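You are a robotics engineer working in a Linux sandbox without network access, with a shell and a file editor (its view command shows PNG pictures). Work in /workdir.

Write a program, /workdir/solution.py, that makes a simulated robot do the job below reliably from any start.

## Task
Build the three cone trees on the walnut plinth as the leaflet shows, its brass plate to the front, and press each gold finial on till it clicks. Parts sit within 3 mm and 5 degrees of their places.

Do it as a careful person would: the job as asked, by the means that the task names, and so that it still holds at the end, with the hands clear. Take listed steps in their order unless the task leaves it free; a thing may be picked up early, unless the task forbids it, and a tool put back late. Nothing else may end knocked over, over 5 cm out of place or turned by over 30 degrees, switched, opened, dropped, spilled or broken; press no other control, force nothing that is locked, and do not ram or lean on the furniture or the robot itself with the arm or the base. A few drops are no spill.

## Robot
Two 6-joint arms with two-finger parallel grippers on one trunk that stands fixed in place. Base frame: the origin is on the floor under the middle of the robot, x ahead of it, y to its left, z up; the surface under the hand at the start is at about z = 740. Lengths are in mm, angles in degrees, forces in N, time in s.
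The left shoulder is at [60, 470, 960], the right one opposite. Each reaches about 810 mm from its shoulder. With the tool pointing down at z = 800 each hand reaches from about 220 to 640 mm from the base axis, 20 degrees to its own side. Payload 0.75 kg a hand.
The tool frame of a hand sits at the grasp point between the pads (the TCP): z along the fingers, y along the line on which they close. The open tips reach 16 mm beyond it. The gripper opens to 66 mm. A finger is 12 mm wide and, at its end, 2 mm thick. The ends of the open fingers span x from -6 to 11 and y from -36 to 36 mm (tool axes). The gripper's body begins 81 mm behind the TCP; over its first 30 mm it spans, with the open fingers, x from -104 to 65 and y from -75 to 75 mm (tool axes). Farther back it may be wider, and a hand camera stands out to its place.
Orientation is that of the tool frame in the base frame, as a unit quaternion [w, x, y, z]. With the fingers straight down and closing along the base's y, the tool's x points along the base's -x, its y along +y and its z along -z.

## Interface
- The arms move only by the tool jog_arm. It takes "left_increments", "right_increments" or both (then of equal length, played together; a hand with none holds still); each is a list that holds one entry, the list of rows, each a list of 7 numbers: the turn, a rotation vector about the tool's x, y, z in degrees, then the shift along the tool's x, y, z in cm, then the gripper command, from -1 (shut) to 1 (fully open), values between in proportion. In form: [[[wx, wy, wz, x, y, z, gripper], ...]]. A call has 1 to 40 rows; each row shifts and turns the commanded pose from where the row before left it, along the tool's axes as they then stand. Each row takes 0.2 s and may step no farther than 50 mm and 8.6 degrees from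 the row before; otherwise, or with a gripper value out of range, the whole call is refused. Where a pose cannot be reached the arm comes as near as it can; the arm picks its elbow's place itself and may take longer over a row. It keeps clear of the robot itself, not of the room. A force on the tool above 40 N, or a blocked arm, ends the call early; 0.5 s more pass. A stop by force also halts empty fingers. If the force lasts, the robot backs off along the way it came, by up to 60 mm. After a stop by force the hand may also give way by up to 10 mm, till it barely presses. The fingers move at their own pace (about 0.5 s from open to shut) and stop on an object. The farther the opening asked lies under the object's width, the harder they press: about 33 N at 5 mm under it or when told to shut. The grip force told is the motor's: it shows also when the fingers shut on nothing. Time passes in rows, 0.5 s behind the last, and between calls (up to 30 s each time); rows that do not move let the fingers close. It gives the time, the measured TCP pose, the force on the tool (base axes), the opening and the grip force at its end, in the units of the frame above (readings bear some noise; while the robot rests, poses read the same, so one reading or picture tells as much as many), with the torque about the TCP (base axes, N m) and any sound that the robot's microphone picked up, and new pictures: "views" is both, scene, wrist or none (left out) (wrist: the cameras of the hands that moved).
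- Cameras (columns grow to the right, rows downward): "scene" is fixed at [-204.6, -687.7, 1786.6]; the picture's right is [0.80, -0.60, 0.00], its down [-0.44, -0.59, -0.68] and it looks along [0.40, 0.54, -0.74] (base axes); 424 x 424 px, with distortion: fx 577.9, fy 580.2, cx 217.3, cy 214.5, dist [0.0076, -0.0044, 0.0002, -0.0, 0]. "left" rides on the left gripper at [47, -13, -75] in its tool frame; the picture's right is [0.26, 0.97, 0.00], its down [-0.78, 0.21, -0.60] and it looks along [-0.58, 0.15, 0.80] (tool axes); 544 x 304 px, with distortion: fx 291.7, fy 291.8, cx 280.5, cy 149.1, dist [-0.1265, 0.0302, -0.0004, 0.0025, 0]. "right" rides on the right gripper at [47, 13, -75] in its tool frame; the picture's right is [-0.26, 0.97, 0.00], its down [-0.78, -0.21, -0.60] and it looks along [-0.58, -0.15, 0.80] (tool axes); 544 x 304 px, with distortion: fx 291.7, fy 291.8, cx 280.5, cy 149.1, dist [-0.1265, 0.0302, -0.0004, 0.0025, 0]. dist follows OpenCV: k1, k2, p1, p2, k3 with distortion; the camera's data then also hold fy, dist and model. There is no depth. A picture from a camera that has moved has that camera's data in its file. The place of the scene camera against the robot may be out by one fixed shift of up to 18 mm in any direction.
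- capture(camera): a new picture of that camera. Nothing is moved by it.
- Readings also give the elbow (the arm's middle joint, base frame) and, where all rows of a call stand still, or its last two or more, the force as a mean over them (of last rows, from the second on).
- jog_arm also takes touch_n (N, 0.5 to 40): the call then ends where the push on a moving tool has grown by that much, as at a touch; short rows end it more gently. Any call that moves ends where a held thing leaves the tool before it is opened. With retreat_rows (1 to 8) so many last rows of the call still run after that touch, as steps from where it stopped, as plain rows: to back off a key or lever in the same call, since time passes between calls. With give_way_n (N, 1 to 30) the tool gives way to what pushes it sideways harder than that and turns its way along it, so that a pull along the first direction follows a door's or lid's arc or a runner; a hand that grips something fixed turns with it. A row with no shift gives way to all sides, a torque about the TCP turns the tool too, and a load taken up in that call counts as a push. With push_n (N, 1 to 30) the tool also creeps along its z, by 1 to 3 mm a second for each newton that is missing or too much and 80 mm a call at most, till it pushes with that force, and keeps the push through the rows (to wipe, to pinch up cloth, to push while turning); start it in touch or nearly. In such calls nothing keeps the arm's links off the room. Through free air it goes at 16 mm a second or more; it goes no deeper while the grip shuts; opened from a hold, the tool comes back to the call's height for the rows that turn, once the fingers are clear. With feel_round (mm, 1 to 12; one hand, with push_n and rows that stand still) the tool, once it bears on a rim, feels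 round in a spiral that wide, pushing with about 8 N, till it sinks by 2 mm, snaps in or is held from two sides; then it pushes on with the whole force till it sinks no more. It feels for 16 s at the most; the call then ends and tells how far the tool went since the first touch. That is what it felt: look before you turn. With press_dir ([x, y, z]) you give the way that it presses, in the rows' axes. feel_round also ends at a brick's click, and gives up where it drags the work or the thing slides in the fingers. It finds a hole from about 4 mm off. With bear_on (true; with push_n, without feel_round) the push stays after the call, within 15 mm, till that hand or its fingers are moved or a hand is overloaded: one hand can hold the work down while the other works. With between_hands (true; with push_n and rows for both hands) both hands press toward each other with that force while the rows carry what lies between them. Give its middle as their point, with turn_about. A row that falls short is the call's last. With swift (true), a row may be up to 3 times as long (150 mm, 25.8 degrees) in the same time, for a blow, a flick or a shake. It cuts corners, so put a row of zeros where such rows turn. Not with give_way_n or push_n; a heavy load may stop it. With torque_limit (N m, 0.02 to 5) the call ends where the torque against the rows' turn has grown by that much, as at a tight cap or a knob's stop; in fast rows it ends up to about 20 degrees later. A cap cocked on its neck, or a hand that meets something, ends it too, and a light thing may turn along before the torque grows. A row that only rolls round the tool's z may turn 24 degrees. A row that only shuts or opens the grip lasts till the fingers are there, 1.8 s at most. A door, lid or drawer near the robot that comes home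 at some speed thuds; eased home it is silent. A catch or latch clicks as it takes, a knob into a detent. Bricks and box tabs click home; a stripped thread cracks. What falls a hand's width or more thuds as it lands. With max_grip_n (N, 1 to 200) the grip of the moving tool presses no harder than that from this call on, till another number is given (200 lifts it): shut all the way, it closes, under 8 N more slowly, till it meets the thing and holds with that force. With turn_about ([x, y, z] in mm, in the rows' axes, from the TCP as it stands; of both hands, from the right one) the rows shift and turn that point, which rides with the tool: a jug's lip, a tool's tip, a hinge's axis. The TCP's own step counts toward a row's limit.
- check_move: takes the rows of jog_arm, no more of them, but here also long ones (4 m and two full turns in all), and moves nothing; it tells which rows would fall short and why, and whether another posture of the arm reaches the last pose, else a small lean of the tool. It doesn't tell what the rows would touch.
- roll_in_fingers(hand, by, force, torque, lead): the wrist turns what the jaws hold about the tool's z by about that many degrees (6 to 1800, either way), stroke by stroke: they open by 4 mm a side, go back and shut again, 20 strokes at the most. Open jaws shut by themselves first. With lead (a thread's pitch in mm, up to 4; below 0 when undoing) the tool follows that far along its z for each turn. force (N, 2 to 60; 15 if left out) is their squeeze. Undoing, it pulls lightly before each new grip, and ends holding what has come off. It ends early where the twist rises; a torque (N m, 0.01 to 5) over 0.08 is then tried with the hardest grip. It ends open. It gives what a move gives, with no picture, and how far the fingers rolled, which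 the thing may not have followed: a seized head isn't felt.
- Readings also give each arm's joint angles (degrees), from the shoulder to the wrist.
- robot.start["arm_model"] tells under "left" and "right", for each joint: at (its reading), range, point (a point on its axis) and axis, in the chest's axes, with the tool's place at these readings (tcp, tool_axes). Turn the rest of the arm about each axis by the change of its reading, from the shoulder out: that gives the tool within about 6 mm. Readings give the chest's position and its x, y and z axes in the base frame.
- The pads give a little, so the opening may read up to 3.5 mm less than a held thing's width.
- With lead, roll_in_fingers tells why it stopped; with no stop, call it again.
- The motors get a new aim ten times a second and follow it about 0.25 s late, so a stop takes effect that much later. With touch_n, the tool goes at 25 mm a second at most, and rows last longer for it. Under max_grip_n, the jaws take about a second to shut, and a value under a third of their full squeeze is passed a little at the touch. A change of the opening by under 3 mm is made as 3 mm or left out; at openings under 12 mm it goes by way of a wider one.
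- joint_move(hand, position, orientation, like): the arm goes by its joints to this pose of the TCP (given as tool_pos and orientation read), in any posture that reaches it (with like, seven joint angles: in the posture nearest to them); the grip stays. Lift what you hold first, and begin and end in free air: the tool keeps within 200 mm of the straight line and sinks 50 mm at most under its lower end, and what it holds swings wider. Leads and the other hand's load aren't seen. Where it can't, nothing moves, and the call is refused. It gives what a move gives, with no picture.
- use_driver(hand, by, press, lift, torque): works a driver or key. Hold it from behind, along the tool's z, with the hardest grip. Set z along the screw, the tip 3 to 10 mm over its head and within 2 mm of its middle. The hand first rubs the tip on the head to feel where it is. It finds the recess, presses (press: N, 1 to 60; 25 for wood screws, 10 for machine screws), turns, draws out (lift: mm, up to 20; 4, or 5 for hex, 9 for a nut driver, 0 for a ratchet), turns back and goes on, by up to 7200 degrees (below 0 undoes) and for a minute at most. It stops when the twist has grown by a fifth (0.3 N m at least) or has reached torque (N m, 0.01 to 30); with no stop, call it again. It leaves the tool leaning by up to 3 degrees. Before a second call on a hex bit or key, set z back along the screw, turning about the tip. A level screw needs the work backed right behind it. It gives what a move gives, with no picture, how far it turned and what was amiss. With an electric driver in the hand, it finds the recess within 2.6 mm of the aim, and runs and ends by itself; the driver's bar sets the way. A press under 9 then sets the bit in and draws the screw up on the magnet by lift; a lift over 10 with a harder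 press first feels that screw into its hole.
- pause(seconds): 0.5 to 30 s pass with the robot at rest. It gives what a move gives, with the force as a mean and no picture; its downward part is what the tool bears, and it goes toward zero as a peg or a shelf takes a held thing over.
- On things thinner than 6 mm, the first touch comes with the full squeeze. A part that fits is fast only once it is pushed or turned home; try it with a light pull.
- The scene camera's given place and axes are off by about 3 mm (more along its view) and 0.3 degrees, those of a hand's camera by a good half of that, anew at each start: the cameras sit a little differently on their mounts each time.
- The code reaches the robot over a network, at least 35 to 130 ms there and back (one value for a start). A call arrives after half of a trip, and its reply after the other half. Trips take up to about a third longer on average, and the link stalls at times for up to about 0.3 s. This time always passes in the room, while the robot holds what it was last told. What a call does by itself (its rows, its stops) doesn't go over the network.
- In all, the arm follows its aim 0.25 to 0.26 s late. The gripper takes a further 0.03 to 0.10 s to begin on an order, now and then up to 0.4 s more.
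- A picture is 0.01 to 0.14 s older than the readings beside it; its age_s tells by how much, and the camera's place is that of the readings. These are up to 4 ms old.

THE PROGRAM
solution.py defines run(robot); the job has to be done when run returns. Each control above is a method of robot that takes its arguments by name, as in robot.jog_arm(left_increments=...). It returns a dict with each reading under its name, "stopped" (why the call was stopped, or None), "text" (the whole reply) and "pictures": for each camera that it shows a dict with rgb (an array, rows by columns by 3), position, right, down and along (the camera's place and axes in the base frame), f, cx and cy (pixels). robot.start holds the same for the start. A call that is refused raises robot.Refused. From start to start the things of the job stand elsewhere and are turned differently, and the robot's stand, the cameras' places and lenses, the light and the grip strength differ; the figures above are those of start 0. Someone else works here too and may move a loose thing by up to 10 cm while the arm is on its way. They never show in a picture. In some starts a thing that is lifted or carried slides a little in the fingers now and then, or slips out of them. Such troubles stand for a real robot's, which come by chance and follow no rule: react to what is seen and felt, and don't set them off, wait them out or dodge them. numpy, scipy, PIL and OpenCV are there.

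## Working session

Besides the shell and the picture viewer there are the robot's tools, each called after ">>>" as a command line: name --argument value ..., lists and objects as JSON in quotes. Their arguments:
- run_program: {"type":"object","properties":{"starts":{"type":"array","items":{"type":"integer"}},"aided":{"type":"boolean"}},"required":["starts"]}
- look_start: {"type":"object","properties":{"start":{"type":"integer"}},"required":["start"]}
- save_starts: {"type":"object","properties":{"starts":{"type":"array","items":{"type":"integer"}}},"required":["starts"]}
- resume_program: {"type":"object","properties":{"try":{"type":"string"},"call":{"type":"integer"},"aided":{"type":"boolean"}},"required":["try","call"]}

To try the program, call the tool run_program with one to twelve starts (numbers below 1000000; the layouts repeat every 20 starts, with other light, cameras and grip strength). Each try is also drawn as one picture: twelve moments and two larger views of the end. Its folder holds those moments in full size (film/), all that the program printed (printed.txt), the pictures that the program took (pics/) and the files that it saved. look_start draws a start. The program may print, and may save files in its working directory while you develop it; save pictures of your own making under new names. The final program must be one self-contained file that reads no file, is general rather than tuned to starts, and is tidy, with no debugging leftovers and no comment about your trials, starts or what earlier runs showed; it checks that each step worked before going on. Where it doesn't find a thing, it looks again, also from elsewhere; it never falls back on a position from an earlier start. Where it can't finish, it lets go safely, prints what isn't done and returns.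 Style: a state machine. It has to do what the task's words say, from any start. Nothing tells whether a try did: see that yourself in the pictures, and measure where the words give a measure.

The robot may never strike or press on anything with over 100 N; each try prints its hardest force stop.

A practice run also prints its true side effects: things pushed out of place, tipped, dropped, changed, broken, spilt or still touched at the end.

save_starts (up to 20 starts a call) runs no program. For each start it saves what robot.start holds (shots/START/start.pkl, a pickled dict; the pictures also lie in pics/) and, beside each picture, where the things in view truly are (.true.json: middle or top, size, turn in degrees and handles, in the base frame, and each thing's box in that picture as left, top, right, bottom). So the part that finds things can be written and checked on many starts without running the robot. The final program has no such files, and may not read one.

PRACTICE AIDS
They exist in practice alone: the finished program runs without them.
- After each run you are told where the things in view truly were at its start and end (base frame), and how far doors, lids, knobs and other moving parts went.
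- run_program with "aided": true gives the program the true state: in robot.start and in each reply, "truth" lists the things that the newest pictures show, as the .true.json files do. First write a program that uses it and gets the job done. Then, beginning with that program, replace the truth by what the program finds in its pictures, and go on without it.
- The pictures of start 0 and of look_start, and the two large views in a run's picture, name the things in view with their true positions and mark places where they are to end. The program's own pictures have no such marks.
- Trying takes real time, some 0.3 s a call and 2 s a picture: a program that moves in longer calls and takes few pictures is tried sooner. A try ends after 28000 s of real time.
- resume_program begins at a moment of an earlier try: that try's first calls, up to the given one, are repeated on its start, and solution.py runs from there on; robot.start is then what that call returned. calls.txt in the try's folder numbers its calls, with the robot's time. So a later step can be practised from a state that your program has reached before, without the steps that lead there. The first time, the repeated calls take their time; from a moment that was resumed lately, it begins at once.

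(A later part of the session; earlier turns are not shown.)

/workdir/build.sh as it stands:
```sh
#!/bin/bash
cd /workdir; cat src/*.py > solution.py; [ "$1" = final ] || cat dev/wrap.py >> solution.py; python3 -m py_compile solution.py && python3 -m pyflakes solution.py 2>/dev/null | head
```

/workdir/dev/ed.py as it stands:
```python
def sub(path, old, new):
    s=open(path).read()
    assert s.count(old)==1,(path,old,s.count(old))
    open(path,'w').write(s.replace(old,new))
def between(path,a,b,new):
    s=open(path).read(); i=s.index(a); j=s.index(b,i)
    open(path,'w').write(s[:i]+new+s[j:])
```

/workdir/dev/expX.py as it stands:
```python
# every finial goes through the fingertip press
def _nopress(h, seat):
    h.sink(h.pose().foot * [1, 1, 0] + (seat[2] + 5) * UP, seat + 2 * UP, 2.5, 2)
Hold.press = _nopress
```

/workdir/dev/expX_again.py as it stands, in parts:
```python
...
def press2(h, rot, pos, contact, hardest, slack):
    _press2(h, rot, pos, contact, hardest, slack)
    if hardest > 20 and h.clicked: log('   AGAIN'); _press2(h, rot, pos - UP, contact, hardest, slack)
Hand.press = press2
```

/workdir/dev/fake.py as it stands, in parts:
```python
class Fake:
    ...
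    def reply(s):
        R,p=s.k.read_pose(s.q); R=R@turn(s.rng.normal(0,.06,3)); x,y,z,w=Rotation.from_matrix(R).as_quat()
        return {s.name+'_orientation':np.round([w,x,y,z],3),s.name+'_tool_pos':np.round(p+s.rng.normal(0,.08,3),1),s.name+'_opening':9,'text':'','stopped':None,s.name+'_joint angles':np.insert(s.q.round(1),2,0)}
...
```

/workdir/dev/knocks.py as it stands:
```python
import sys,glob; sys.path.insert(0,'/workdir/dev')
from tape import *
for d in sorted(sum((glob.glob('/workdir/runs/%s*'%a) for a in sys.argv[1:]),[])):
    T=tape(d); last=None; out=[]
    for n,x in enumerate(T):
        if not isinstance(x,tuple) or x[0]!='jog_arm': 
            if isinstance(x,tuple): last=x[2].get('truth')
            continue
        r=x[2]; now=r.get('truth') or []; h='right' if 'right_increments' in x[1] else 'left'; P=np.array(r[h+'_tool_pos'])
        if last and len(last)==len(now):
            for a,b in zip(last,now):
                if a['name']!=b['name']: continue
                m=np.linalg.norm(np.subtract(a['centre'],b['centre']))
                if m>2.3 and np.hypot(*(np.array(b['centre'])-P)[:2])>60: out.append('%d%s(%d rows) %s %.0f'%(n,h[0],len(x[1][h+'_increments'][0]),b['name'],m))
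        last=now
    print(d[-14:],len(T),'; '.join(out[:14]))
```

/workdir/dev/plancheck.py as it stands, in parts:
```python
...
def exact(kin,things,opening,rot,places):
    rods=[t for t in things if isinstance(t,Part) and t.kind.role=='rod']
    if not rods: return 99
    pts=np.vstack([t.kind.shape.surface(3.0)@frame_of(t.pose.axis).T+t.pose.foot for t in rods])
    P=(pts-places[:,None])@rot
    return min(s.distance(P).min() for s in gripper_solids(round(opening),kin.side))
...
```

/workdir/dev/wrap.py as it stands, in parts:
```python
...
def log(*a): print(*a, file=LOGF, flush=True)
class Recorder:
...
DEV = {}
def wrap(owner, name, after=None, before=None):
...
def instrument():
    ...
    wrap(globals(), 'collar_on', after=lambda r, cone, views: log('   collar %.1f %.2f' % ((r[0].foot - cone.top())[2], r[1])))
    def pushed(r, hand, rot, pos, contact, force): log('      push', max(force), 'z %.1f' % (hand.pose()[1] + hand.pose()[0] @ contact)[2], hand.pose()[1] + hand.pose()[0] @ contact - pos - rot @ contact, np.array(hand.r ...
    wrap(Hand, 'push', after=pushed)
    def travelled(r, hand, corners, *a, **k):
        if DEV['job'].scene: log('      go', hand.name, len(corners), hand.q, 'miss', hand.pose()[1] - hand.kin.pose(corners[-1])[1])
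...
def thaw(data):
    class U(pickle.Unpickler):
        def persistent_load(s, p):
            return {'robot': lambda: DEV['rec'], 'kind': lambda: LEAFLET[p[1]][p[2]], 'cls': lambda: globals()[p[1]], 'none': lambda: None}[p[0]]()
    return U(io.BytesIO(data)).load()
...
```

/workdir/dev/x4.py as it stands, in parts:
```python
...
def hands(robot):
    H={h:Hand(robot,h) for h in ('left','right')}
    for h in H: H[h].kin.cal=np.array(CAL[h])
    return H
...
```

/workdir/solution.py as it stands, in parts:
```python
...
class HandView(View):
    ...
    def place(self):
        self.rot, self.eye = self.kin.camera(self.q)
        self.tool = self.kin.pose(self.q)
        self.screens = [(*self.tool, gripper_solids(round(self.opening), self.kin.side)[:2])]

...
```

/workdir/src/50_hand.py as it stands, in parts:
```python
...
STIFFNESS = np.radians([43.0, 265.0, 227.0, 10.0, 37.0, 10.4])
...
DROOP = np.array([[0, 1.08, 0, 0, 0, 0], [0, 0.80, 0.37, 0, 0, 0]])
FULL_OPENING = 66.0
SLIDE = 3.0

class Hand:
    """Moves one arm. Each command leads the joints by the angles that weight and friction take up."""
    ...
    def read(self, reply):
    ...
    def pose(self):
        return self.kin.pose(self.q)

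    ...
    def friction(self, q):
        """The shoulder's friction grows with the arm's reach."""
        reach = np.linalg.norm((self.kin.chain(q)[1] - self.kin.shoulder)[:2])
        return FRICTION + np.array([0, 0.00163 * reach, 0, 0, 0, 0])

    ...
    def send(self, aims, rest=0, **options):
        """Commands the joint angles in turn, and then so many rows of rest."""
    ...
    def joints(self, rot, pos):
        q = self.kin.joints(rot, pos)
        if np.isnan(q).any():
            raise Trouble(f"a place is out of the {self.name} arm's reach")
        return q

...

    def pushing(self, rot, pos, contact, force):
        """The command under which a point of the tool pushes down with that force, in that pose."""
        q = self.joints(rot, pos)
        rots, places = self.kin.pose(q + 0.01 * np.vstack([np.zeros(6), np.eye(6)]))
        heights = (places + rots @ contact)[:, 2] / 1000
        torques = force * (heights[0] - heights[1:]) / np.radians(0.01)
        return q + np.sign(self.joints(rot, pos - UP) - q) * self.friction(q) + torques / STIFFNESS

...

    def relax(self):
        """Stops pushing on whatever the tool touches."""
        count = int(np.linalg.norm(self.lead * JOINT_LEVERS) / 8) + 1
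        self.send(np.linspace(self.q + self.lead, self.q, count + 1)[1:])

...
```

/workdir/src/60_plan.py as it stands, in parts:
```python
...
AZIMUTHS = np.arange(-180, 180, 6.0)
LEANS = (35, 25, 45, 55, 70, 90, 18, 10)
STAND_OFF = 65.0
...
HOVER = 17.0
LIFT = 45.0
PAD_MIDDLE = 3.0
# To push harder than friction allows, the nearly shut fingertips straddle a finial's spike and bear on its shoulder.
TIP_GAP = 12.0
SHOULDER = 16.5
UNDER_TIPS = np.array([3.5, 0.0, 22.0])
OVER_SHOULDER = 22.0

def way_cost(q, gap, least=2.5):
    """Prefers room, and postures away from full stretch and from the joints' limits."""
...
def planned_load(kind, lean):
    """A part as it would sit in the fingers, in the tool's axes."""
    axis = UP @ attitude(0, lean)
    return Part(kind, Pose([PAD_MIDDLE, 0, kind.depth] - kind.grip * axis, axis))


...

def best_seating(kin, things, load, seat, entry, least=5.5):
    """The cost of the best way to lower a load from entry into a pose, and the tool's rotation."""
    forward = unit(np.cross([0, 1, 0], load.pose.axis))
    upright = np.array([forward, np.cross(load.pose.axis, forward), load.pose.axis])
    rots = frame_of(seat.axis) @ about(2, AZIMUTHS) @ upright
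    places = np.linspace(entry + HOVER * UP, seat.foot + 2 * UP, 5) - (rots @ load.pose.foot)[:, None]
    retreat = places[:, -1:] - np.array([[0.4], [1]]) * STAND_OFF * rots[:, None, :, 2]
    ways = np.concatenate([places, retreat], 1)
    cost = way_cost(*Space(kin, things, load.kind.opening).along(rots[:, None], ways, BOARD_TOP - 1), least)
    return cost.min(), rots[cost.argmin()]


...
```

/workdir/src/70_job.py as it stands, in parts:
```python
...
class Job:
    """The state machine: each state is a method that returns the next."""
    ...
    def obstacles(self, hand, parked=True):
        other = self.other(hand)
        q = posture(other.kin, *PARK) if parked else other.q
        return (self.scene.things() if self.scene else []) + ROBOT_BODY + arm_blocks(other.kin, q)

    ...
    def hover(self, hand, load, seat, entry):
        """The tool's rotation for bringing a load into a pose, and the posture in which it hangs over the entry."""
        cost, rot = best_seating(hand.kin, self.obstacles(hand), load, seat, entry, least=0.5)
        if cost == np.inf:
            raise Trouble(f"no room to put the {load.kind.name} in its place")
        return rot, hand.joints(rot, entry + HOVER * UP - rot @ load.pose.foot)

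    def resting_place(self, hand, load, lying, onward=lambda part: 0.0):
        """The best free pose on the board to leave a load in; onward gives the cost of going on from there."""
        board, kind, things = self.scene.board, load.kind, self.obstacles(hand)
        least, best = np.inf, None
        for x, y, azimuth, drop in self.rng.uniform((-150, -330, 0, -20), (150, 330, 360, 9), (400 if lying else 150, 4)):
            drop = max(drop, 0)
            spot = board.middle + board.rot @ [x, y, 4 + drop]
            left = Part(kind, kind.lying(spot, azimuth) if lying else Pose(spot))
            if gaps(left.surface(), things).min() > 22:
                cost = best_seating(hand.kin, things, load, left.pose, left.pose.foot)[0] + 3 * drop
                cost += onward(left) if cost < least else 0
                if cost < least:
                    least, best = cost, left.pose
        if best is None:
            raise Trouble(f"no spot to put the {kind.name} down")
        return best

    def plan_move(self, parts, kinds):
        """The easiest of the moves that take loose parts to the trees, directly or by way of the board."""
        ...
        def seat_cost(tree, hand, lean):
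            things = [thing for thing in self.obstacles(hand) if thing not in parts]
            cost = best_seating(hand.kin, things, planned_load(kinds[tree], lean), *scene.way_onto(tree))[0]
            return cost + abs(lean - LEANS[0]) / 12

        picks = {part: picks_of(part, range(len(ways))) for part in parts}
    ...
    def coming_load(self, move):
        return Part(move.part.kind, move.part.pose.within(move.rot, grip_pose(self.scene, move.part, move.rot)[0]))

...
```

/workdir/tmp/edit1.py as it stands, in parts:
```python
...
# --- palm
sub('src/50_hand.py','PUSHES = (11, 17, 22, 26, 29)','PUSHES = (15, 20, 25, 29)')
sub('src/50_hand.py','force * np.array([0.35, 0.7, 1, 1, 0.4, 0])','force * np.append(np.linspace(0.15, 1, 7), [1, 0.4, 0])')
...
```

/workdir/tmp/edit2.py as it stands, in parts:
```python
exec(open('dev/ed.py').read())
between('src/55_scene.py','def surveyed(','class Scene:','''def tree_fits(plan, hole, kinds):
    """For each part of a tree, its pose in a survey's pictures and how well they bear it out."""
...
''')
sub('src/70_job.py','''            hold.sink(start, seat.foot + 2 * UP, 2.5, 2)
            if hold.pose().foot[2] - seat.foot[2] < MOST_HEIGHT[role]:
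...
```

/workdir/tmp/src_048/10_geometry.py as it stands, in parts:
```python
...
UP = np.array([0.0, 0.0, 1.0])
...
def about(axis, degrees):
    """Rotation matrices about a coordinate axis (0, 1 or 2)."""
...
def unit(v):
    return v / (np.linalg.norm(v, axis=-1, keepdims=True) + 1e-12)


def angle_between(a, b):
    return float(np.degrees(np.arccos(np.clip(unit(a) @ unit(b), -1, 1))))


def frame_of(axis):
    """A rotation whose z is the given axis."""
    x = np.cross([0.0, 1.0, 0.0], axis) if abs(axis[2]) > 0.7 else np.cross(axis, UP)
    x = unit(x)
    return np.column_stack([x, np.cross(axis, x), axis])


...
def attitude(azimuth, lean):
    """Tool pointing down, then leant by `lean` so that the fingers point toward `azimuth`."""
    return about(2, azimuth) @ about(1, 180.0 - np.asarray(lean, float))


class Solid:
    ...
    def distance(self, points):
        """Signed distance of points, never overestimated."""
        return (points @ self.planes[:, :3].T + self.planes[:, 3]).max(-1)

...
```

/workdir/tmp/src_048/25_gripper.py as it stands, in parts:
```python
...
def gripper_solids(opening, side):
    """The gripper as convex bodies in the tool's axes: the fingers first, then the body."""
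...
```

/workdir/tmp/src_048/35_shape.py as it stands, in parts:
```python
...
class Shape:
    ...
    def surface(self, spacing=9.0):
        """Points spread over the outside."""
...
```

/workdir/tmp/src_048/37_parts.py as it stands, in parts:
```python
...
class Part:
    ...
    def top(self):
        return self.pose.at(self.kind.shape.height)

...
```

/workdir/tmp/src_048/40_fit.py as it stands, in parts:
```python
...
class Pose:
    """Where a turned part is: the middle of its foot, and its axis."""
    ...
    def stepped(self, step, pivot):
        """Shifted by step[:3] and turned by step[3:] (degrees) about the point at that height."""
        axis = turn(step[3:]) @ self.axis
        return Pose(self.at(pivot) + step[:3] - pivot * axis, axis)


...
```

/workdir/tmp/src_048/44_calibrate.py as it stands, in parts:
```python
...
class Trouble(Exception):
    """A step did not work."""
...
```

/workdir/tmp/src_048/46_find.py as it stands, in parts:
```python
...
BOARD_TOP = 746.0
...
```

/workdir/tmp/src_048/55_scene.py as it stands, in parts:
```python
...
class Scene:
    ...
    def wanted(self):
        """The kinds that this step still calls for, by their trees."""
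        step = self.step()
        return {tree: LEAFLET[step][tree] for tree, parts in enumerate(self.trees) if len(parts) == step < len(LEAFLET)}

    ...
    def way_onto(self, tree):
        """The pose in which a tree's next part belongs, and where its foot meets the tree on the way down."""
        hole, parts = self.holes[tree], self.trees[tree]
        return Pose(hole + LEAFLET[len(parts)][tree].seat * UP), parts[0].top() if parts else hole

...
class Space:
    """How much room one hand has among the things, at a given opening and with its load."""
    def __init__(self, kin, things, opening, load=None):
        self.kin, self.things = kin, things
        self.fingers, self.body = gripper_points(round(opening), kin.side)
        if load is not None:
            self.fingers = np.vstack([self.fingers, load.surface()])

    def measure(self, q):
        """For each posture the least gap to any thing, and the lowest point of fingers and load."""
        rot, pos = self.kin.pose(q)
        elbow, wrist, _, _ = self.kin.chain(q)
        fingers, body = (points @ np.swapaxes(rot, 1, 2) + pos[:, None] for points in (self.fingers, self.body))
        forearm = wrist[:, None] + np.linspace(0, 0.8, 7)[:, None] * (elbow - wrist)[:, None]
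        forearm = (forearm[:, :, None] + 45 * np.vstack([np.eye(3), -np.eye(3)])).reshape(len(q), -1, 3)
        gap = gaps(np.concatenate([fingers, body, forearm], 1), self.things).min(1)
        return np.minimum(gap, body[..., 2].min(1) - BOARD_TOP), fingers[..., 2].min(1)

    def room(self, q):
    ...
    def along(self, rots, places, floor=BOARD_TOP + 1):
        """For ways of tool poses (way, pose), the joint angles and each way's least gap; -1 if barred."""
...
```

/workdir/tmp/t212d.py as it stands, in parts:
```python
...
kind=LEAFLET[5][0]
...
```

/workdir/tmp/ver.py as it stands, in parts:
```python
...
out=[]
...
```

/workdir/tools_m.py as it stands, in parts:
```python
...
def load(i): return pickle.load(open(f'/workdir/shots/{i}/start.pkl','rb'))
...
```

```bash
cd /workdir && python3 dev/plancheck.py '051_start123' | head -3; python3 - <<'E'
exec(open('dev/ed.py').read())
sub('src/55_scene.py','''        if load is not None:
            self.fingers = np.vstack([self.fingers, load.surface()])
''','''        if load is not None:
            self.fingers = np.vstack([self.fingers, load.surface()])
        self.solids = gripper_solids(round(opening), kin.side)
        self.rods = [np.linspace(thing.pose.foot, thing.top(), 25) for thing in things
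                     if isinstance(thing, Part) and thing.kind.role == "rod"]
''')
sub('src/55_scene.py','''        return np.minimum(gap, body[..., 2].min(1) - BOARD_TOP), fingers[..., 2].min(1)
''','''        for rod in self.rods:  # A rod is thin enough to pass between the gripper's points.
            spine = (rod - pos[:, None]) @ rot
            gap[np.min([solid.distance(spine) for solid in self.solids], (0, 2)) < 3] = 0
        return np.minimum(gap, body[..., 2].min(1) - BOARD_TOP), fingers[..., 2].min(1)
''')
between('src/70_job.py','        cost, rot = best_seating(hand.kin, self.obstacles(hand), load, seat, entry, least=0.5)','    def resting_place','''        for least in (SEATING_GAP, 0.5):
            cost, rot = best_seating(hand.kin, self.obstacles(hand), load, seat, entry, least)
            if cost < np.inf:
                return rot, hand.joints(rot, entry + HOVER * UP - rot @ load.pose.foot)
        raise Trouble(f"no room to put the {load.kind.name} in its place")

''')
sub('src/60_plan.py','least=5.5):','least=SEATING_GAP):')
sub('src/60_plan.py','PAD_MIDDLE = 3.0\n','PAD_MIDDLE = 3.0\nSEATING_GAP = 5.5\n')
sub('src/60_plan.py','np.array([[0.4], [1]]) * STAND_OFF','np.array([[0.3], [0.65], [1]]) * STAND_OFF')
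E
python3 dev/plancheck.py '051_start123' | head -3
(time python3 dev/plancheck.py '047_start12[0-5]' > tmp/plan_b1.txt) 2>&1 | grep real &
python3 dev/plancheck.py '047_start12[6-9]' '047_start13*' > tmp/plan_b2.txt; wait
cat tmp/plan_b1.txt tmp/plan_b2.txt > tmp/plan_b.txt; diff <(sed 's/ t [0-9.]*$//' tmp/plan_a.txt) <(sed 's/ t [0-9.]*$//' tmp/plan_b.txt)
```

```text
051_start123/state_48 l long_rod ->1 lean 35 pick 31.5 seat 74.9 q 53,41,75,-18,33,28 t 0.9
051_start123/state_102 r medium_rod ->2 lean 35 pick 31.7 seat 6.2 q 58,59,42,-17,49,26 t 0.5
051_start123/state_157 r short_rod ->0 lean 45 pick 34.8 seat 11.6 q 57,44,77,-50,68,107 t 0.3
051_start123/state_48 l long_rod ->1 lean 35 pick 31.5 seat 74.9 q 53,41,75,-18,33,28 t 1.0
051_start123/state_102 r medium_rod ->2 lean 35 pick 31.7 seat 6.2 q 58,59,42,-17,49,26 t 0.6
051_start123/state_157 r short_rod ->0 lean 45 pick 34.8 seat 11.6 q 57,44,77,-50,68,107 t 0.4
real	3m8.409s
48c48
< 047_start122/state_154 r spool ->0 lean 25 pick 28.3 seat 4.6 q 35,11,99,20,53,-51
---
> 047_start122/state_154 l spool ->2 lean 35 pick 35.9 seat 8.6 q 57,20,84,-24,53,55
69c69
< 047_start123/state_174 l spool ->1 lean 35 pick 11.4 seat 2.9 q 54,34,58,-16,57,28
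---
> 047_start123/state_174 l spool ->2 lean 35 pick 11.4 seat 8.4 q 50,20,85,-27,51,50
78c78
< 047_start123/state_638 r striped_cone ->2 lean 45 pick 16.9 seat 2.2 q 52,45,39,13,54,-22
---
> 047_start123/state_638 r striped_cone ->2 lean 45 pick 16.9 seat 4.9 q 50,47,35,18,58,-30
98c98
< 047_start124/state_599 r striped_cone ->2 lean 45 pick 93.3 seat 4.0 q 61,51,27,2,57,-6
---
> 047_start124/state_599 r striped_cone ->2 lean 45 pick 93.3 seat 5.8 q 59,53,24,8,60,-14
117c117
< 047_start125/state_590 r striped_cone ->2 lean 45 pick 77.7 seat 3.6 q 62,41,45,8,51,-13
---
> 047_start125/state_590 r striped_cone ->2 lean 45 pick 77.7 seat 8.6 q 61,43,43,14,53,-22
221c221
< 047_start130/state_620 r striped_cone ->2 lean 45 pick 83.2 seat 1.0 q 60,49,30,3,55,-4
---
> 047_start130/state_620 r striped_cone ->2 lean 55 pick 75.4 seat 8.0 q 70,50,34,-42,55,54Traceback (most recent call last):
  File "/workdir/dev/plancheck.py", line 30, in <module>
    if r: print(f.split('runs/')[1][:-4],r,flush=True)
          ~~~~~^^^^^^^^^^^^^^^^^^^^^^^^^^^^^^^^^^^^^^^
BrokenPipeError: [Errno 32] Broken pipe
Exception ignored on flushing sys.stdout:
BrokenPipeError: [Errno 32] Broken pipe
Traceback (most recent call last):
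  File "/workdir/dev/plancheck.py", line 30, in <module>
    if r: print(f.split('runs/')[1][:-4],r,flush=True)
          ~~~~~^^^^^^^^^^^^^^^^^^^^^^^^^^^^^^^^^^^^^^^
BrokenPipeError: [Errno 32] Broken pipe
Exception ignored on flushing sys.stdout:
BrokenPipeError: [Errno 32] Broken pipe
```

```bash
cd /workdir && python3 - <<'E'
import sys; sys.argv=sys.argv[:1]
exec(open('dev/plancheck.py').read())
j=Job.__new__(Job); j.__dict__.update(thaw('runs/051_start123/state_102.pkl')); j.move=j.hold=None
sc=j.scene; part=[p for p in sc.loose if p.kind.name=='medium rod'][0]; sc.loose.remove(part); hand=j.hands[1]
for lean in (28,31,33,33.7,35,37,40):
  for x in (0,1.5,4):
    axis=UP@attitude(0,lean); load=Part(part.kind,Pose(np.array([x,.4,5.9])-part.kind.grip*axis,axis))
    seat,entry=sc.way_onto(2)
    try: rot,q=j.hover(hand,load,seat,entry)
    except Trouble as e: print(lean,x,e); continue
    pl=np.linspace(entry+HOVER*UP,seat.foot,30)-rot@load.pose.foot; things=j.obstacles(hand)
    print(lean,x,q,'%.1f %.1f'%(exact(hand.kin,things,10,rot,pl),exact(hand.kin,things,32,rot,pl[-1]-np.linspace(0,65,14)[:,None]*rot[:,2])))
E
```

```text
28 0 no room to put the medium rod in its place
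28 1.5 no room to put the medium rod in its place
28 4 no room to put the medium rod in its place
31 0 no room to put the medium rod in its place
31 1.5 no room to put the medium rod in its place
31 4 no room to put the medium rod in its place
33 0 no room to put the medium rod in its place
33 1.5 no room to put the medium rod in its place
33 4 no room to put the medium rod in its place
33.7 0 no room to put the medium rod in its place
33.7 1.5 no room to put the medium rod in its place
33.7 4 no room to put the medium rod in its place
35 0 [ 58.12  58.94  43.17 -17.23  47.87  26.87] 5.8 5.8
35 1.5 [ 58.08  59.28  42.33 -17.06  48.33  26.61] 5.8 5.8
35 4 [ 58.    59.88  40.88 -16.77  49.13  26.16] 5.8 5.8
37 0 [ 59.49  59.37  43.16 -23.8   48.44  37.43] 11.7 11.7
37 1.5 [ 59.44  59.67  42.39 -23.58  48.85  37.09] 11.7 11.7
37 4 [ 58.22  58.26  44.88 -19.11  45.22  28.51] 5.8 5.8
40 0 [ 59.91  57.54  48.11 -28.43  43.66  42.02] 11.7 11.7
40 1.5 [ 59.85  57.77  47.48 -28.17  44.    41.66] 11.7 11.7
40 4 [ 59.76  58.15  46.39 -27.75  44.57  41.05] 11.7 11.7
```

```bash
cd /workdir && python3 - <<'E'
import sys; sys.argv=sys.argv[:1]
exec(open('dev/plancheck.py').read())
j=Job.__new__(Job); j.__dict__.update(thaw('runs/051_start123/state_102.pkl')); j.move=j.hold=None
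sc=j.scene; part=[p for p in sc.loose if p.kind.name=='medium rod'][0]; sc.loose.remove(part); hand=j.hands[1]; kin=hand.kin
things=j.obstacles(hand)
for lean in (33.7,35,45):
    axis=UP@attitude(0,lean); load=Part(part.kind,Pose(np.array([1.5,.4,5.9])-part.kind.grip*axis,axis))
    seat,entry=sc.way_onto(2)
    forward = unit(np.cross([0, 1, 0], load.pose.axis))
    upright = np.array([forward, np.cross(load.pose.axis, forward), load.pose.axis])
    rots = frame_of(seat.axis) @ about(2, AZIMUTHS) @ upright
    places = np.linspace(entry + HOVER * UP, seat.foot + 2 * UP, 5) - (rots @ load.pose.foot)[:, None]
    retreat = places[:, -1:] - np.array([[0.3],[.65], [1]]) * STAND_OFF * rots[:, None, :, 2]
    ways = np.concatenate([places, retreat], 1)
    sp=Space(kin, things, 32); q,gap=sp.along(rots[:, None], ways, BOARD_TOP - 1)
    for i in np.flatnonzero(gap>=0): print(lean,AZIMUTHS[i],q[i,0],sp.measure(q[i])[0],way_cost(q[i:i+1],np.array([12.])))
E
```

```text
33.7 42.0 [ 56.84  59.04  42.3  -11.16  47.99  16.55] [0. 0. 0. 0. 0. 0. 0. 2.] [0.71]
33.7 48.0 [55.69 58.23 43.9  -5.94 46.12  7.07] [0. 0. 0. 0. 0. 0. 0. 0.] [0.55]
33.7 54.0 [54.53 57.93 44.47 -0.3  45.41 -2.9 ] [5. 5. 5. 5. 5. 0. 0. 0.] [0.5]
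33.7 60.0 [ 53.36  58.14  44.05   5.38  45.89 -12.91] [8.5 8.5 8.5 8.5 8.5 0.  0.  0. ] [0.54]
33.7 66.0 [ 52.22  58.86  42.61  10.72  47.54 -22.53] [10.    7.89  6.    4.2   2.5   2.5   0.    0.  ] [0.68]
35 36.0 [ 58.08  59.28  42.33 -17.06  48.33  26.61] [6.  6.  6.  6.  6.  6.  6.5 6.5] [0.79]
35 42.0 [ 56.94  57.94  44.98 -12.22  45.25  17.62] [0.  0.  0.  0.  0.  0.  0.  0.7] [0.54]
35 48.0 [55.75 57.16 46.52 -6.55 43.31  7.68] [0. 0. 0. 0. 0. 0. 0. 0.] [0.4]
35 54.0 [54.53 56.87 47.07 -0.37 42.57 -2.83] [4. 4. 4. 4. 4. 0. 0. 0.] [0.35]
35 60.0 [ 53.32  57.07  46.67   5.86  43.06 -13.39] [7. 7. 7. 7. 7. 0. 0. 0.] [0.38]
35 66.0 [ 52.13  57.77  45.29  11.68  44.77 -23.49] [8.99 6.5  4.8  3.6  1.5  1.   0.   0.  ] [0.51]
35 72.0 [ 50.98  59.01  42.83  16.71  47.64 -32.7 ] [0. 0. 0. 0. 0. 0. 0. 0.] [0.75]
45 24.0 [ 61.79  57.92  49.57 -40.28  43.52  57.31] [17.   16.5  16.5  16.5  11.91 19.   28.5  30.  ] [1.15]
45 30.0 [ 60.53  55.58  54.23 -37.81  37.35  51.2 ] [12.   12.   12.   12.   11.91 12.   18.5  28.5 ] [1.09]
45 36.0 [ 59.15  53.86  57.65 -33.34  31.89  42.81] [ 6.   6.   6.   6.   6.   6.   8.  20.5] [1.23]
45 42.0 [ 57.68  52.67  60.02 -26.04  27.37  31.39] [ 0.  0.  0.  0.  0.  0.  0. 10.] [2.01]
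45 66.0 [ 51.44  52.49  60.32  24.44  26.53 -36.21] [1.5 0.5 0.5 0.5 0.5 0.  0.  0. ] [2.26]
45 72.0 [ 49.96  53.6   58.12  32.51  30.81 -48.42] [0. 0. 0. 0. 0. 0. 0. 0.] [1.39]
45 78.0 [ 48.56  55.21  54.88  37.55  36.1  -57.42] [0. 0. 0. 0. 0. 0. 0. 0.] [1.12]
45 84.0 [ 47.28  57.42  50.46  40.41  42.15 -63.99] [0. 0. 0. 0. 0. 0. 0. 0.] [1.24]
```

```bash
cd /workdir && cat > dev/dryrun.py <<'E'
# plays the whole job with ideal outcomes from the first saved state; prints fragile moves
import sys; ARGS=sys.argv[1:]; sys.argv=sys.argv[:1]
exec(open('/workdir/dev/plancheck.py').read())
for d in ARGS:
    f=sorted(glob.glob(f'/workdir/runs/{d}/state_*.pkl'),key=lambda f:int(f.split('_')[-1][:-4]))[0]
    j=Job.__new__(Job); j.__dict__.update(thaw(f)); j.move=j.hold=None; sc=j.scene; out=[]; t0=time.process_time()
    while sc.wanted() and len(out)<40:
        kinds=sc.wanted(); role=next(iter(kinds.values())).role; parts=[p for p in sc.loose if p.kind.role==role]
        try: m=j.plan_move(parts,kinds)
        except Exception as e: out.append('TROUBLE %s'%e); break
        load=j.coming_load(m); sc.loose.remove(m.part); lean=angle_between(-m.rot[:,2],m.part.pose.axis)
        s='%s%s%s@%.0f'%(m.hand.name[0],role[:3],'-' if m.tree is None else m.tree,lean)
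        seat,entry=(m.rest,m.rest.foot) if m.tree is None else sc.way_onto(m.tree)
        for sw in (-2,2):
            l=Part(load.kind,load.pose.stepped(np.array([0,0,0,0,sw,0.]),load.kind.grip))
            try: j.hover(m.hand,l,seat,entry)
            except Trouble: s+='!!%+d'%sw
        out.append(s)
        if m.tree is None: sc.loose.append(Part(m.part.kind,m.rest))
        else: sc.trees[m.tree].append(Part(m.part.kind,seat)); j.relays=0
    print(d[-3:],'%.0fs'%(time.process_time()-t0),' '.join(out),flush=True)
E
A="047_start120 047_start121 047_start122 051_start123 047_start124 047_start125 047_start126 047_start127 047_start128 047_start129"
B="047_start130 046_start111 047_start132 031_start113 046_start114 051_start215 028_start116 039_start117 045_start118 039_start119"
echo "A='$A'; B='$B'" > tmp/layouts.sh
python3 dev/dryrun.py $A > tmp/dry1.txt 2>&1 & python3 dev/dryrun.py $B > tmp/dry2.txt 2>&1; wait; cat tmp/dry1.txt tmp/dry2.txt | tee tmp/dry_a.txt
```

```text
120 26s lrod0@35 rrod1@35 rrod2@35 rspo2@35 rspo0@25 lspo1@35 ldis1@35 ldis0@35 ldis2@25 rcon1@25 rcon0@10 rcon2@35 lcol1@18 lcol2@10 lcol0@25 rfin0@10 rfin2@55 rfin1@35
121 30s lrod1@35 rrod2@35 rrod0@35 rspo2@35 lspo1@45 rspo0@25 rdis2@35 ldis1@45 ldis-@10 rdis0@25 rcon1@25 rcon2@25 rcon0@10 lcol2@18 lcol1@35 lcol-@10 rcol0@25 rfin0@10 rfin2@55 rfin1@70
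122 32s lrod1@35 rrod2@35 rrod0@35 lspo2@35 rspo0@25 lspo1@35 ldis1@35 ldis2@25 ldis-@10 rdis0@25 rcon1@25 rcon0@10 rcon2@35 lcol1@25 lcol2@10 lcol-@10 rcol0@25 rfin0@10 rfin2@45 rfin1@55
123 20s lrod1@35 rrod2@45 rrod0@45 lspo2@35 lspo1@35 lspo0@45 ldis1@35 ldis2@25 ldis0@45 rcon1@35 rcon0@18 rcon2@45 lcol1@25 lcol2@10 lcol0@45 rfin1@25 rfin2@45 rfin0@10
124 24s lrod1@35 lrod0@35 lrod2@35 rspo0@25 lspo2@35 rspo1@35 ldis1@35 ldis0@25 ldis2@25 rcon1@35 rcon0@18 rcon2@45!!-2 lcol1@18 lcol2@10 lcol0@25 rfin1@25 rfin0@10 rfin2@55
125 27s rrod2@35 lrod0@35 lrod1@35 lspo0@25 lspo2@35 rspo1@35 ldis0@18 ldis1@35 ldis2@25 rcon1@35 rcon0@18 rcon2@45 lcol1@18 lcol2@10 lcol0@25 rfin1@18 rfin2@45 rfin0@10
126 24s lrod1@35 lrod0@35 rrod2@35 rspo2@35 rspo1@35 rspo0@25 ldis1@35 ldis2@25 ldis0@35 rcon1@35 rcon0@18 rcon2@35 lcol1@18 lcol2@10 lcol0@45 rfin2@45 rfin1@18 rfin0@10
127 25s lrod0@35 lrod1@35 lrod2@35 lspo2@35 lspo1@45 lspo0@25 ldis0@18 ldis1@35 ldis2@25 lcon0@35 rcon1@35 lcon2@35 lcol1@18 lcol0@18 lcol2@10 rfin0@10 rfin2@55 rfin1@35
128 29s lrod1@35 lrod0@35 rrod2@35 rspo0@25 rspo2@35 lspo-@10 lspo1@35 ldis1@35 ldis0@35 ldis2@25 rcon1@25 rcon0@10 rcon2@35 lcol1@18 lcol2@10 lcol0@25 rfin2@45 rfin0@10 rfin1@35
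129 30s lrod0@35 lrod1@35 lrod2@35 lspo0@25 rspo1@45 lspo2@35 ldis0@18 ldis1@35 ldis2@25 lcon0@35 rcon1@45 lcon2@45 lcol0@18 lcol2@10 lcol1@10 rfin0@18 rfin1@35 rfin-@10 lfin2@35
130 24s lrod1@35 lrod0@35 lrod2@35 rspo0@25 rspo1@35 lspo2@35 ldis1@35 ldis0@25 ldis2@25 rcon1@35 rcon0@18 rcon2@55 lcol0@25 lcol1@10 lcol2@10 rfin1@25 rfin0@10 rfin2@45
111 29s lrod0@35 lrod1@35 lrod2@35 rspo0@25 lspo2@35 lspo-@10 rspo1@35 ldis0@18 ldis1@35 ldis2@25 lcon0@35 rcon1@35 lcon2@35 lcol0@25 lcol2@18 lcol1@18 rfin0@10 rfin2@55 rfin1@35
132 29s lrod0@35 rrod1@35 rrod2@35 rspo2@35 rspo0@25 rspo-@10 lspo1@35 ldis1@35 ldis0@35 ldis2@25 rcon1@25 rcon0@10 rcon2@35 lcol1@18 lcol2@10 lcol0@25 rfin0@10 rfin1@35 rfin2@55
113 26s rrod2@35 lrod0@35 lrod1@35 rspo0@25 lspo2@35 lspo1@45 ldis0@18 ldis1@35 ldis2@25 rcon1@25 rcon0@10 rcon2@45 lcol0@25 lcol1@10 lcol2@10 rfin2@45 rfin0@10 rfin1@35
114 27s lrod1@35 lrod0@35 rrod2@35 rspo2@35 rspo1@35 rspo0@25 ldis1@35 ldis0@35 ldis2@25 rcon1@25 rcon0@10 rcon2@35 lcol1@18 lcol2@10 lcol0@25 rfin1@18 rfin0@10 rfin2@35
215 26s lrod1@35 lrod0@35 lrod2@35 rspo0@25 lspo2@35 rspo1@35 ldis1@35 ldis0@25 ldis2@25 rcon1@35 rcon0@18 rcon2@45 lcol0@25 lcol2@10 lcol1@10 rfin1@25 rfin0@10 rfin2@45
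116 28s rrod2@35 lrod0@35 lrod1@35 rspo0@25 rspo1@35 lspo2@35 ldis0@18 ldis1@35 ldis2@25 rcon1@35 rcon0@18 rcon2@45 lcol0@18 lcol1@10 lcol2@10 rfin0@10 rfin1@18 rfin2@55
117 27s lrod1@35 lrod0@35 rrod2@35 rspo0@25 lspo2@35 lspo1@35 ldis1@35 ldis0@35 ldis2@25 rcon1@25 rcon0@10 rcon2@35 lcol1@18 lcol2@10 lcol0@25 rfin0@10 rfin1@45 rfin2@45
118 33s lrod1@35 rrod2@35 rrod0@35 rspo0@25 lspo1@45 rspo2@35 rdis2@35 ldis1@45 ldis-@10 rdis0@18 rcon1@25 rcon2@18 rcon0@10 lcol2@18 lcol1@35 lcol-@10 rcol0@25 rfin2@18 rfin0@10 rfin1@10
119 34s lrod1@35 rrod2@35 rrod0@35 lspo2@35 rspo0@25 lspo1@35 ldis1@35 ldis2@25 ldis-@10 rdis0@18 rcon1@25 rcon0@10 rcon2@35 lcol2@18 lcol1@35 lcol-@10 rcol0@25 rfin0@10 rfin2@45 rfin1@45
```

```bash
cd /workdir && python3 - <<'E'
exec(open('dev/ed.py').read())
sub('src/70_job.py','''            cost = best_seating(hand.kin, things, planned_load(kinds[tree], lean), *scene.way_onto(tree))[0]
            return cost + abs(lean - LEANS[0]) / 12
''','''            load, tilted = (planned_load(kinds[tree], lean - less) for less in (0, LEAN_PLAY))
            cost = best_seating(hand.kin, things, load, *scene.way_onto(tree))[0]
            tight = cost < np.inf and best_seating(hand.kin, things, tilted, *scene.way_onto(tree), LAST_GAP)[0] == np.inf
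            return cost + abs(lean - LEANS[0]) / 12 + 3 * tight
''')
sub('src/70_job.py','(SEATING_GAP, 0.5)','(SEATING_GAP, LAST_GAP)')
sub('src/60_plan.py','SEATING_GAP = 5.5\n','SEATING_GAP, LAST_GAP = 5.5, 0.5\nLEAN_PLAY = 2.5\n')
between('src/50_hand.py','    def pushing(self','    def relax(self)','''    def give(self, q, contact):
        """How far the joints give for each newton with which a point of the tool pushes down."""
        rots, places = self.kin.pose(q + 0.01 * np.vstack([np.zeros(6), np.eye(6)]))
        heights = (places + rots @ contact)[:, 2] / 1000
        return (heights[0] - heights[1:]) / np.radians(0.01) / STIFFNESS

    def press(self, rot, pos, contact, hardest, slack):
        """Pushes down ever harder, till something is heard or the tool has sunk by slack under its place.

        The shoulder alone moves, so that friction holds the other joints where they are."""
        aim = goal = self.joints(rot, pos * [1, 1, 0] + self.pose()[1] * UP)
        with contextlib.suppress(Trouble):
            for forces in np.linspace(0, hardest, 25)[1:].reshape(-1, 2):
                aim = np.where(SHOULDER_JOINT, self.q + self.friction(self.q), aim)
                self.send(aim + np.outer(forces, self.give(goal, contact)))
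                if self.heard or self.pose()[1][2] < pos[2] - slack:
                    break
                aim = aim - (self.q - goal) / 2
            self.relax()

''')
sub('src/50_hand.py','FULL_OPENING = 66.0\n','SHOULDER_JOINT = np.arange(6) == 1\nFULL_OPENING = 66.0\n')
s=open('src/60_plan.py').read().replace('OVER_SHOULDER','OVER_SPIKE').replace('SHOULDER','SPIKE_ROOT').replace("straddle a finial's spike and bear on its shoulder","straddle a finial's spike and bear on its ball"); open('src/60_plan.py','w').write(s)
s=open('src/70_job.py').read().replace('OVER_SHOULDER','OVER_SPIKE'); open('src/70_job.py','w').write(s)
between('dev/wrap.py','    def pushed(','    def travelled(','''    wrap(Hand, 'press', before=lambda hand, rot, pos, contact, hardest, slack: DEV.update(press=[hand, rot, pos, contact, hardest, 0]), after=lambda *a: DEV.pop('press'))
    def pushed(r, hand, aims, *a, **k):
        if 'press' not in DEV or sys._getframe(2).f_code.co_name != 'press': return
        _, rot, pos, contact, hardest, i = DEV['press']; DEV['press'][-1] += 1
        log('      push %.1f' % (hardest * (i + 1) / 12), 'z %.1f' % (hand.pose()[1] + hand.pose()[0] @ contact)[2], hand.pose()[1] + hand.pose()[0] @ contact - pos - rot @ contact, np.array(hand.reply[hand.name + '_force']), hand.opening, hand.reply[hand.name + '_grasp_force'])
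    wrap(Hand, 'send', after=pushed)
''')
E
sed -i 's/_press2(h, rot, pos - UP, contact, hardest, slack)$/_press2(h, rot, pos - UP, contact, 24, slack)/' dev/expX_again.py; cat dev/expX_again.py
python3 dev/dryrun.py 051_start123 047_start124 047_start130; ./build.sh && cat dev/expX.py dev/expX_again.py dev/expX_bare.py >> solution.py && python3 -m py_compile solution.py && echo ok; ls dev/fake.py; sed -n 1,60p dev/fake.py
```

```text
# after the click, go on to the full force to see what the fingertips can bear
_press2 = Hand.press
def press2(h, rot, pos, contact, hardest, slack):
    _press2(h, rot, pos, contact, hardest, slack)
    if hardest > 20 and h.clicked: log('   AGAIN'); _press2(h, rot, pos - UP, contact, 24, slack)
Hand.press = press2
123 30s lrod1@35 rrod2@45 rrod0@45 lspo2@35 lspo1@35 lspo0@45 ldis1@35 ldis2@25 ldis0@45 rcon1@35 rcon0@18 rcon2@45 lcol1@25 lcol2@10 lcol0@45 rfin1@25 rfin2@45 rfin0@10
124 33s lrod1@35 lrod0@35 lrod2@35 rspo0@25 lspo2@35 rspo1@35 ldis1@35 ldis0@25 ldis2@25 rcon1@35 rcon0@18 rcon2@55 lcol1@18 lcol2@10 lcol0@25 rfin1@25 rfin0@10 rfin2@55
130 30s lrod1@35 lrod0@35 lrod2@35 rspo0@25 rspo1@35 lspo2@35 ldis1@35 ldis0@25 ldis2@25 rcon1@35 rcon0@18 rcon2@55 lcol0@25 lcol1@10 lcol2@10 rfin1@25 rfin0@10 rfin2@45
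ok
dev/fake.py
class Fake:
    """dead-band joints with Cartesian aim noise"""
    def __init__(s,name,q,seed=0,sp=.3,sr=.145,walk=1.4,fscale=1.):
        s.name=name; s.k=Kinematics(1 if name=='right' else -1); s.rng=np.random.default_rng(seed); s.q=np.array(q,float); s.R,s.p=s.k.read_pose(s.q)
        s.sp,s.sr,s.walk=sp,sr,walk; s.fs=fscale*np.exp(s.rng.normal(0,.15,6)); s.calls=0; s.start=s.reply()
    def reply(s):
        R,p=s.k.read_pose(s.q); R=R@turn(s.rng.normal(0,.06,3)); x,y,z,w=Rotation.from_matrix(R).as_quat()
        return {s.name+'_orientation':np.round([w,x,y,z],3),s.name+'_tool_pos':np.round(p+s.rng.normal(0,.08,3),1),s.name+'_opening':9,'text':'','stopped':None,s.name+'_joint angles':np.insert(s.q.round(1),2,0)}
    def jog_arm(s,**k):
        s.calls+=1; rows=np.array(k[s.name+'_increments'][0])
        if abs(rows[:,:6]).max()==0: return s.reply()
        n_p=s.rng.normal(0,s.sp,3); n_r=s.rng.normal(0,s.sr,3); s.p=s.p+s.rng.normal(0,s.sp*s.walk,3)
        for row in rows:
            s.p=s.p+s.R@row[3:6]*10; s.R=s.R@turn(row[:3]); aim=s.k.read_joints(s.R@turn(n_r),s.p+n_p)
            if np.isnan(aim).any(): continue
            f=s.fs*(FRICTION+np.array([0,.00163*np.linalg.norm((s.k.chain(s.q)[1]-s.k.shoulder)[:2]),0,0,0,0]))
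            s.q=np.clip(s.q,aim-f,aim+f)
        return s.reply()
```

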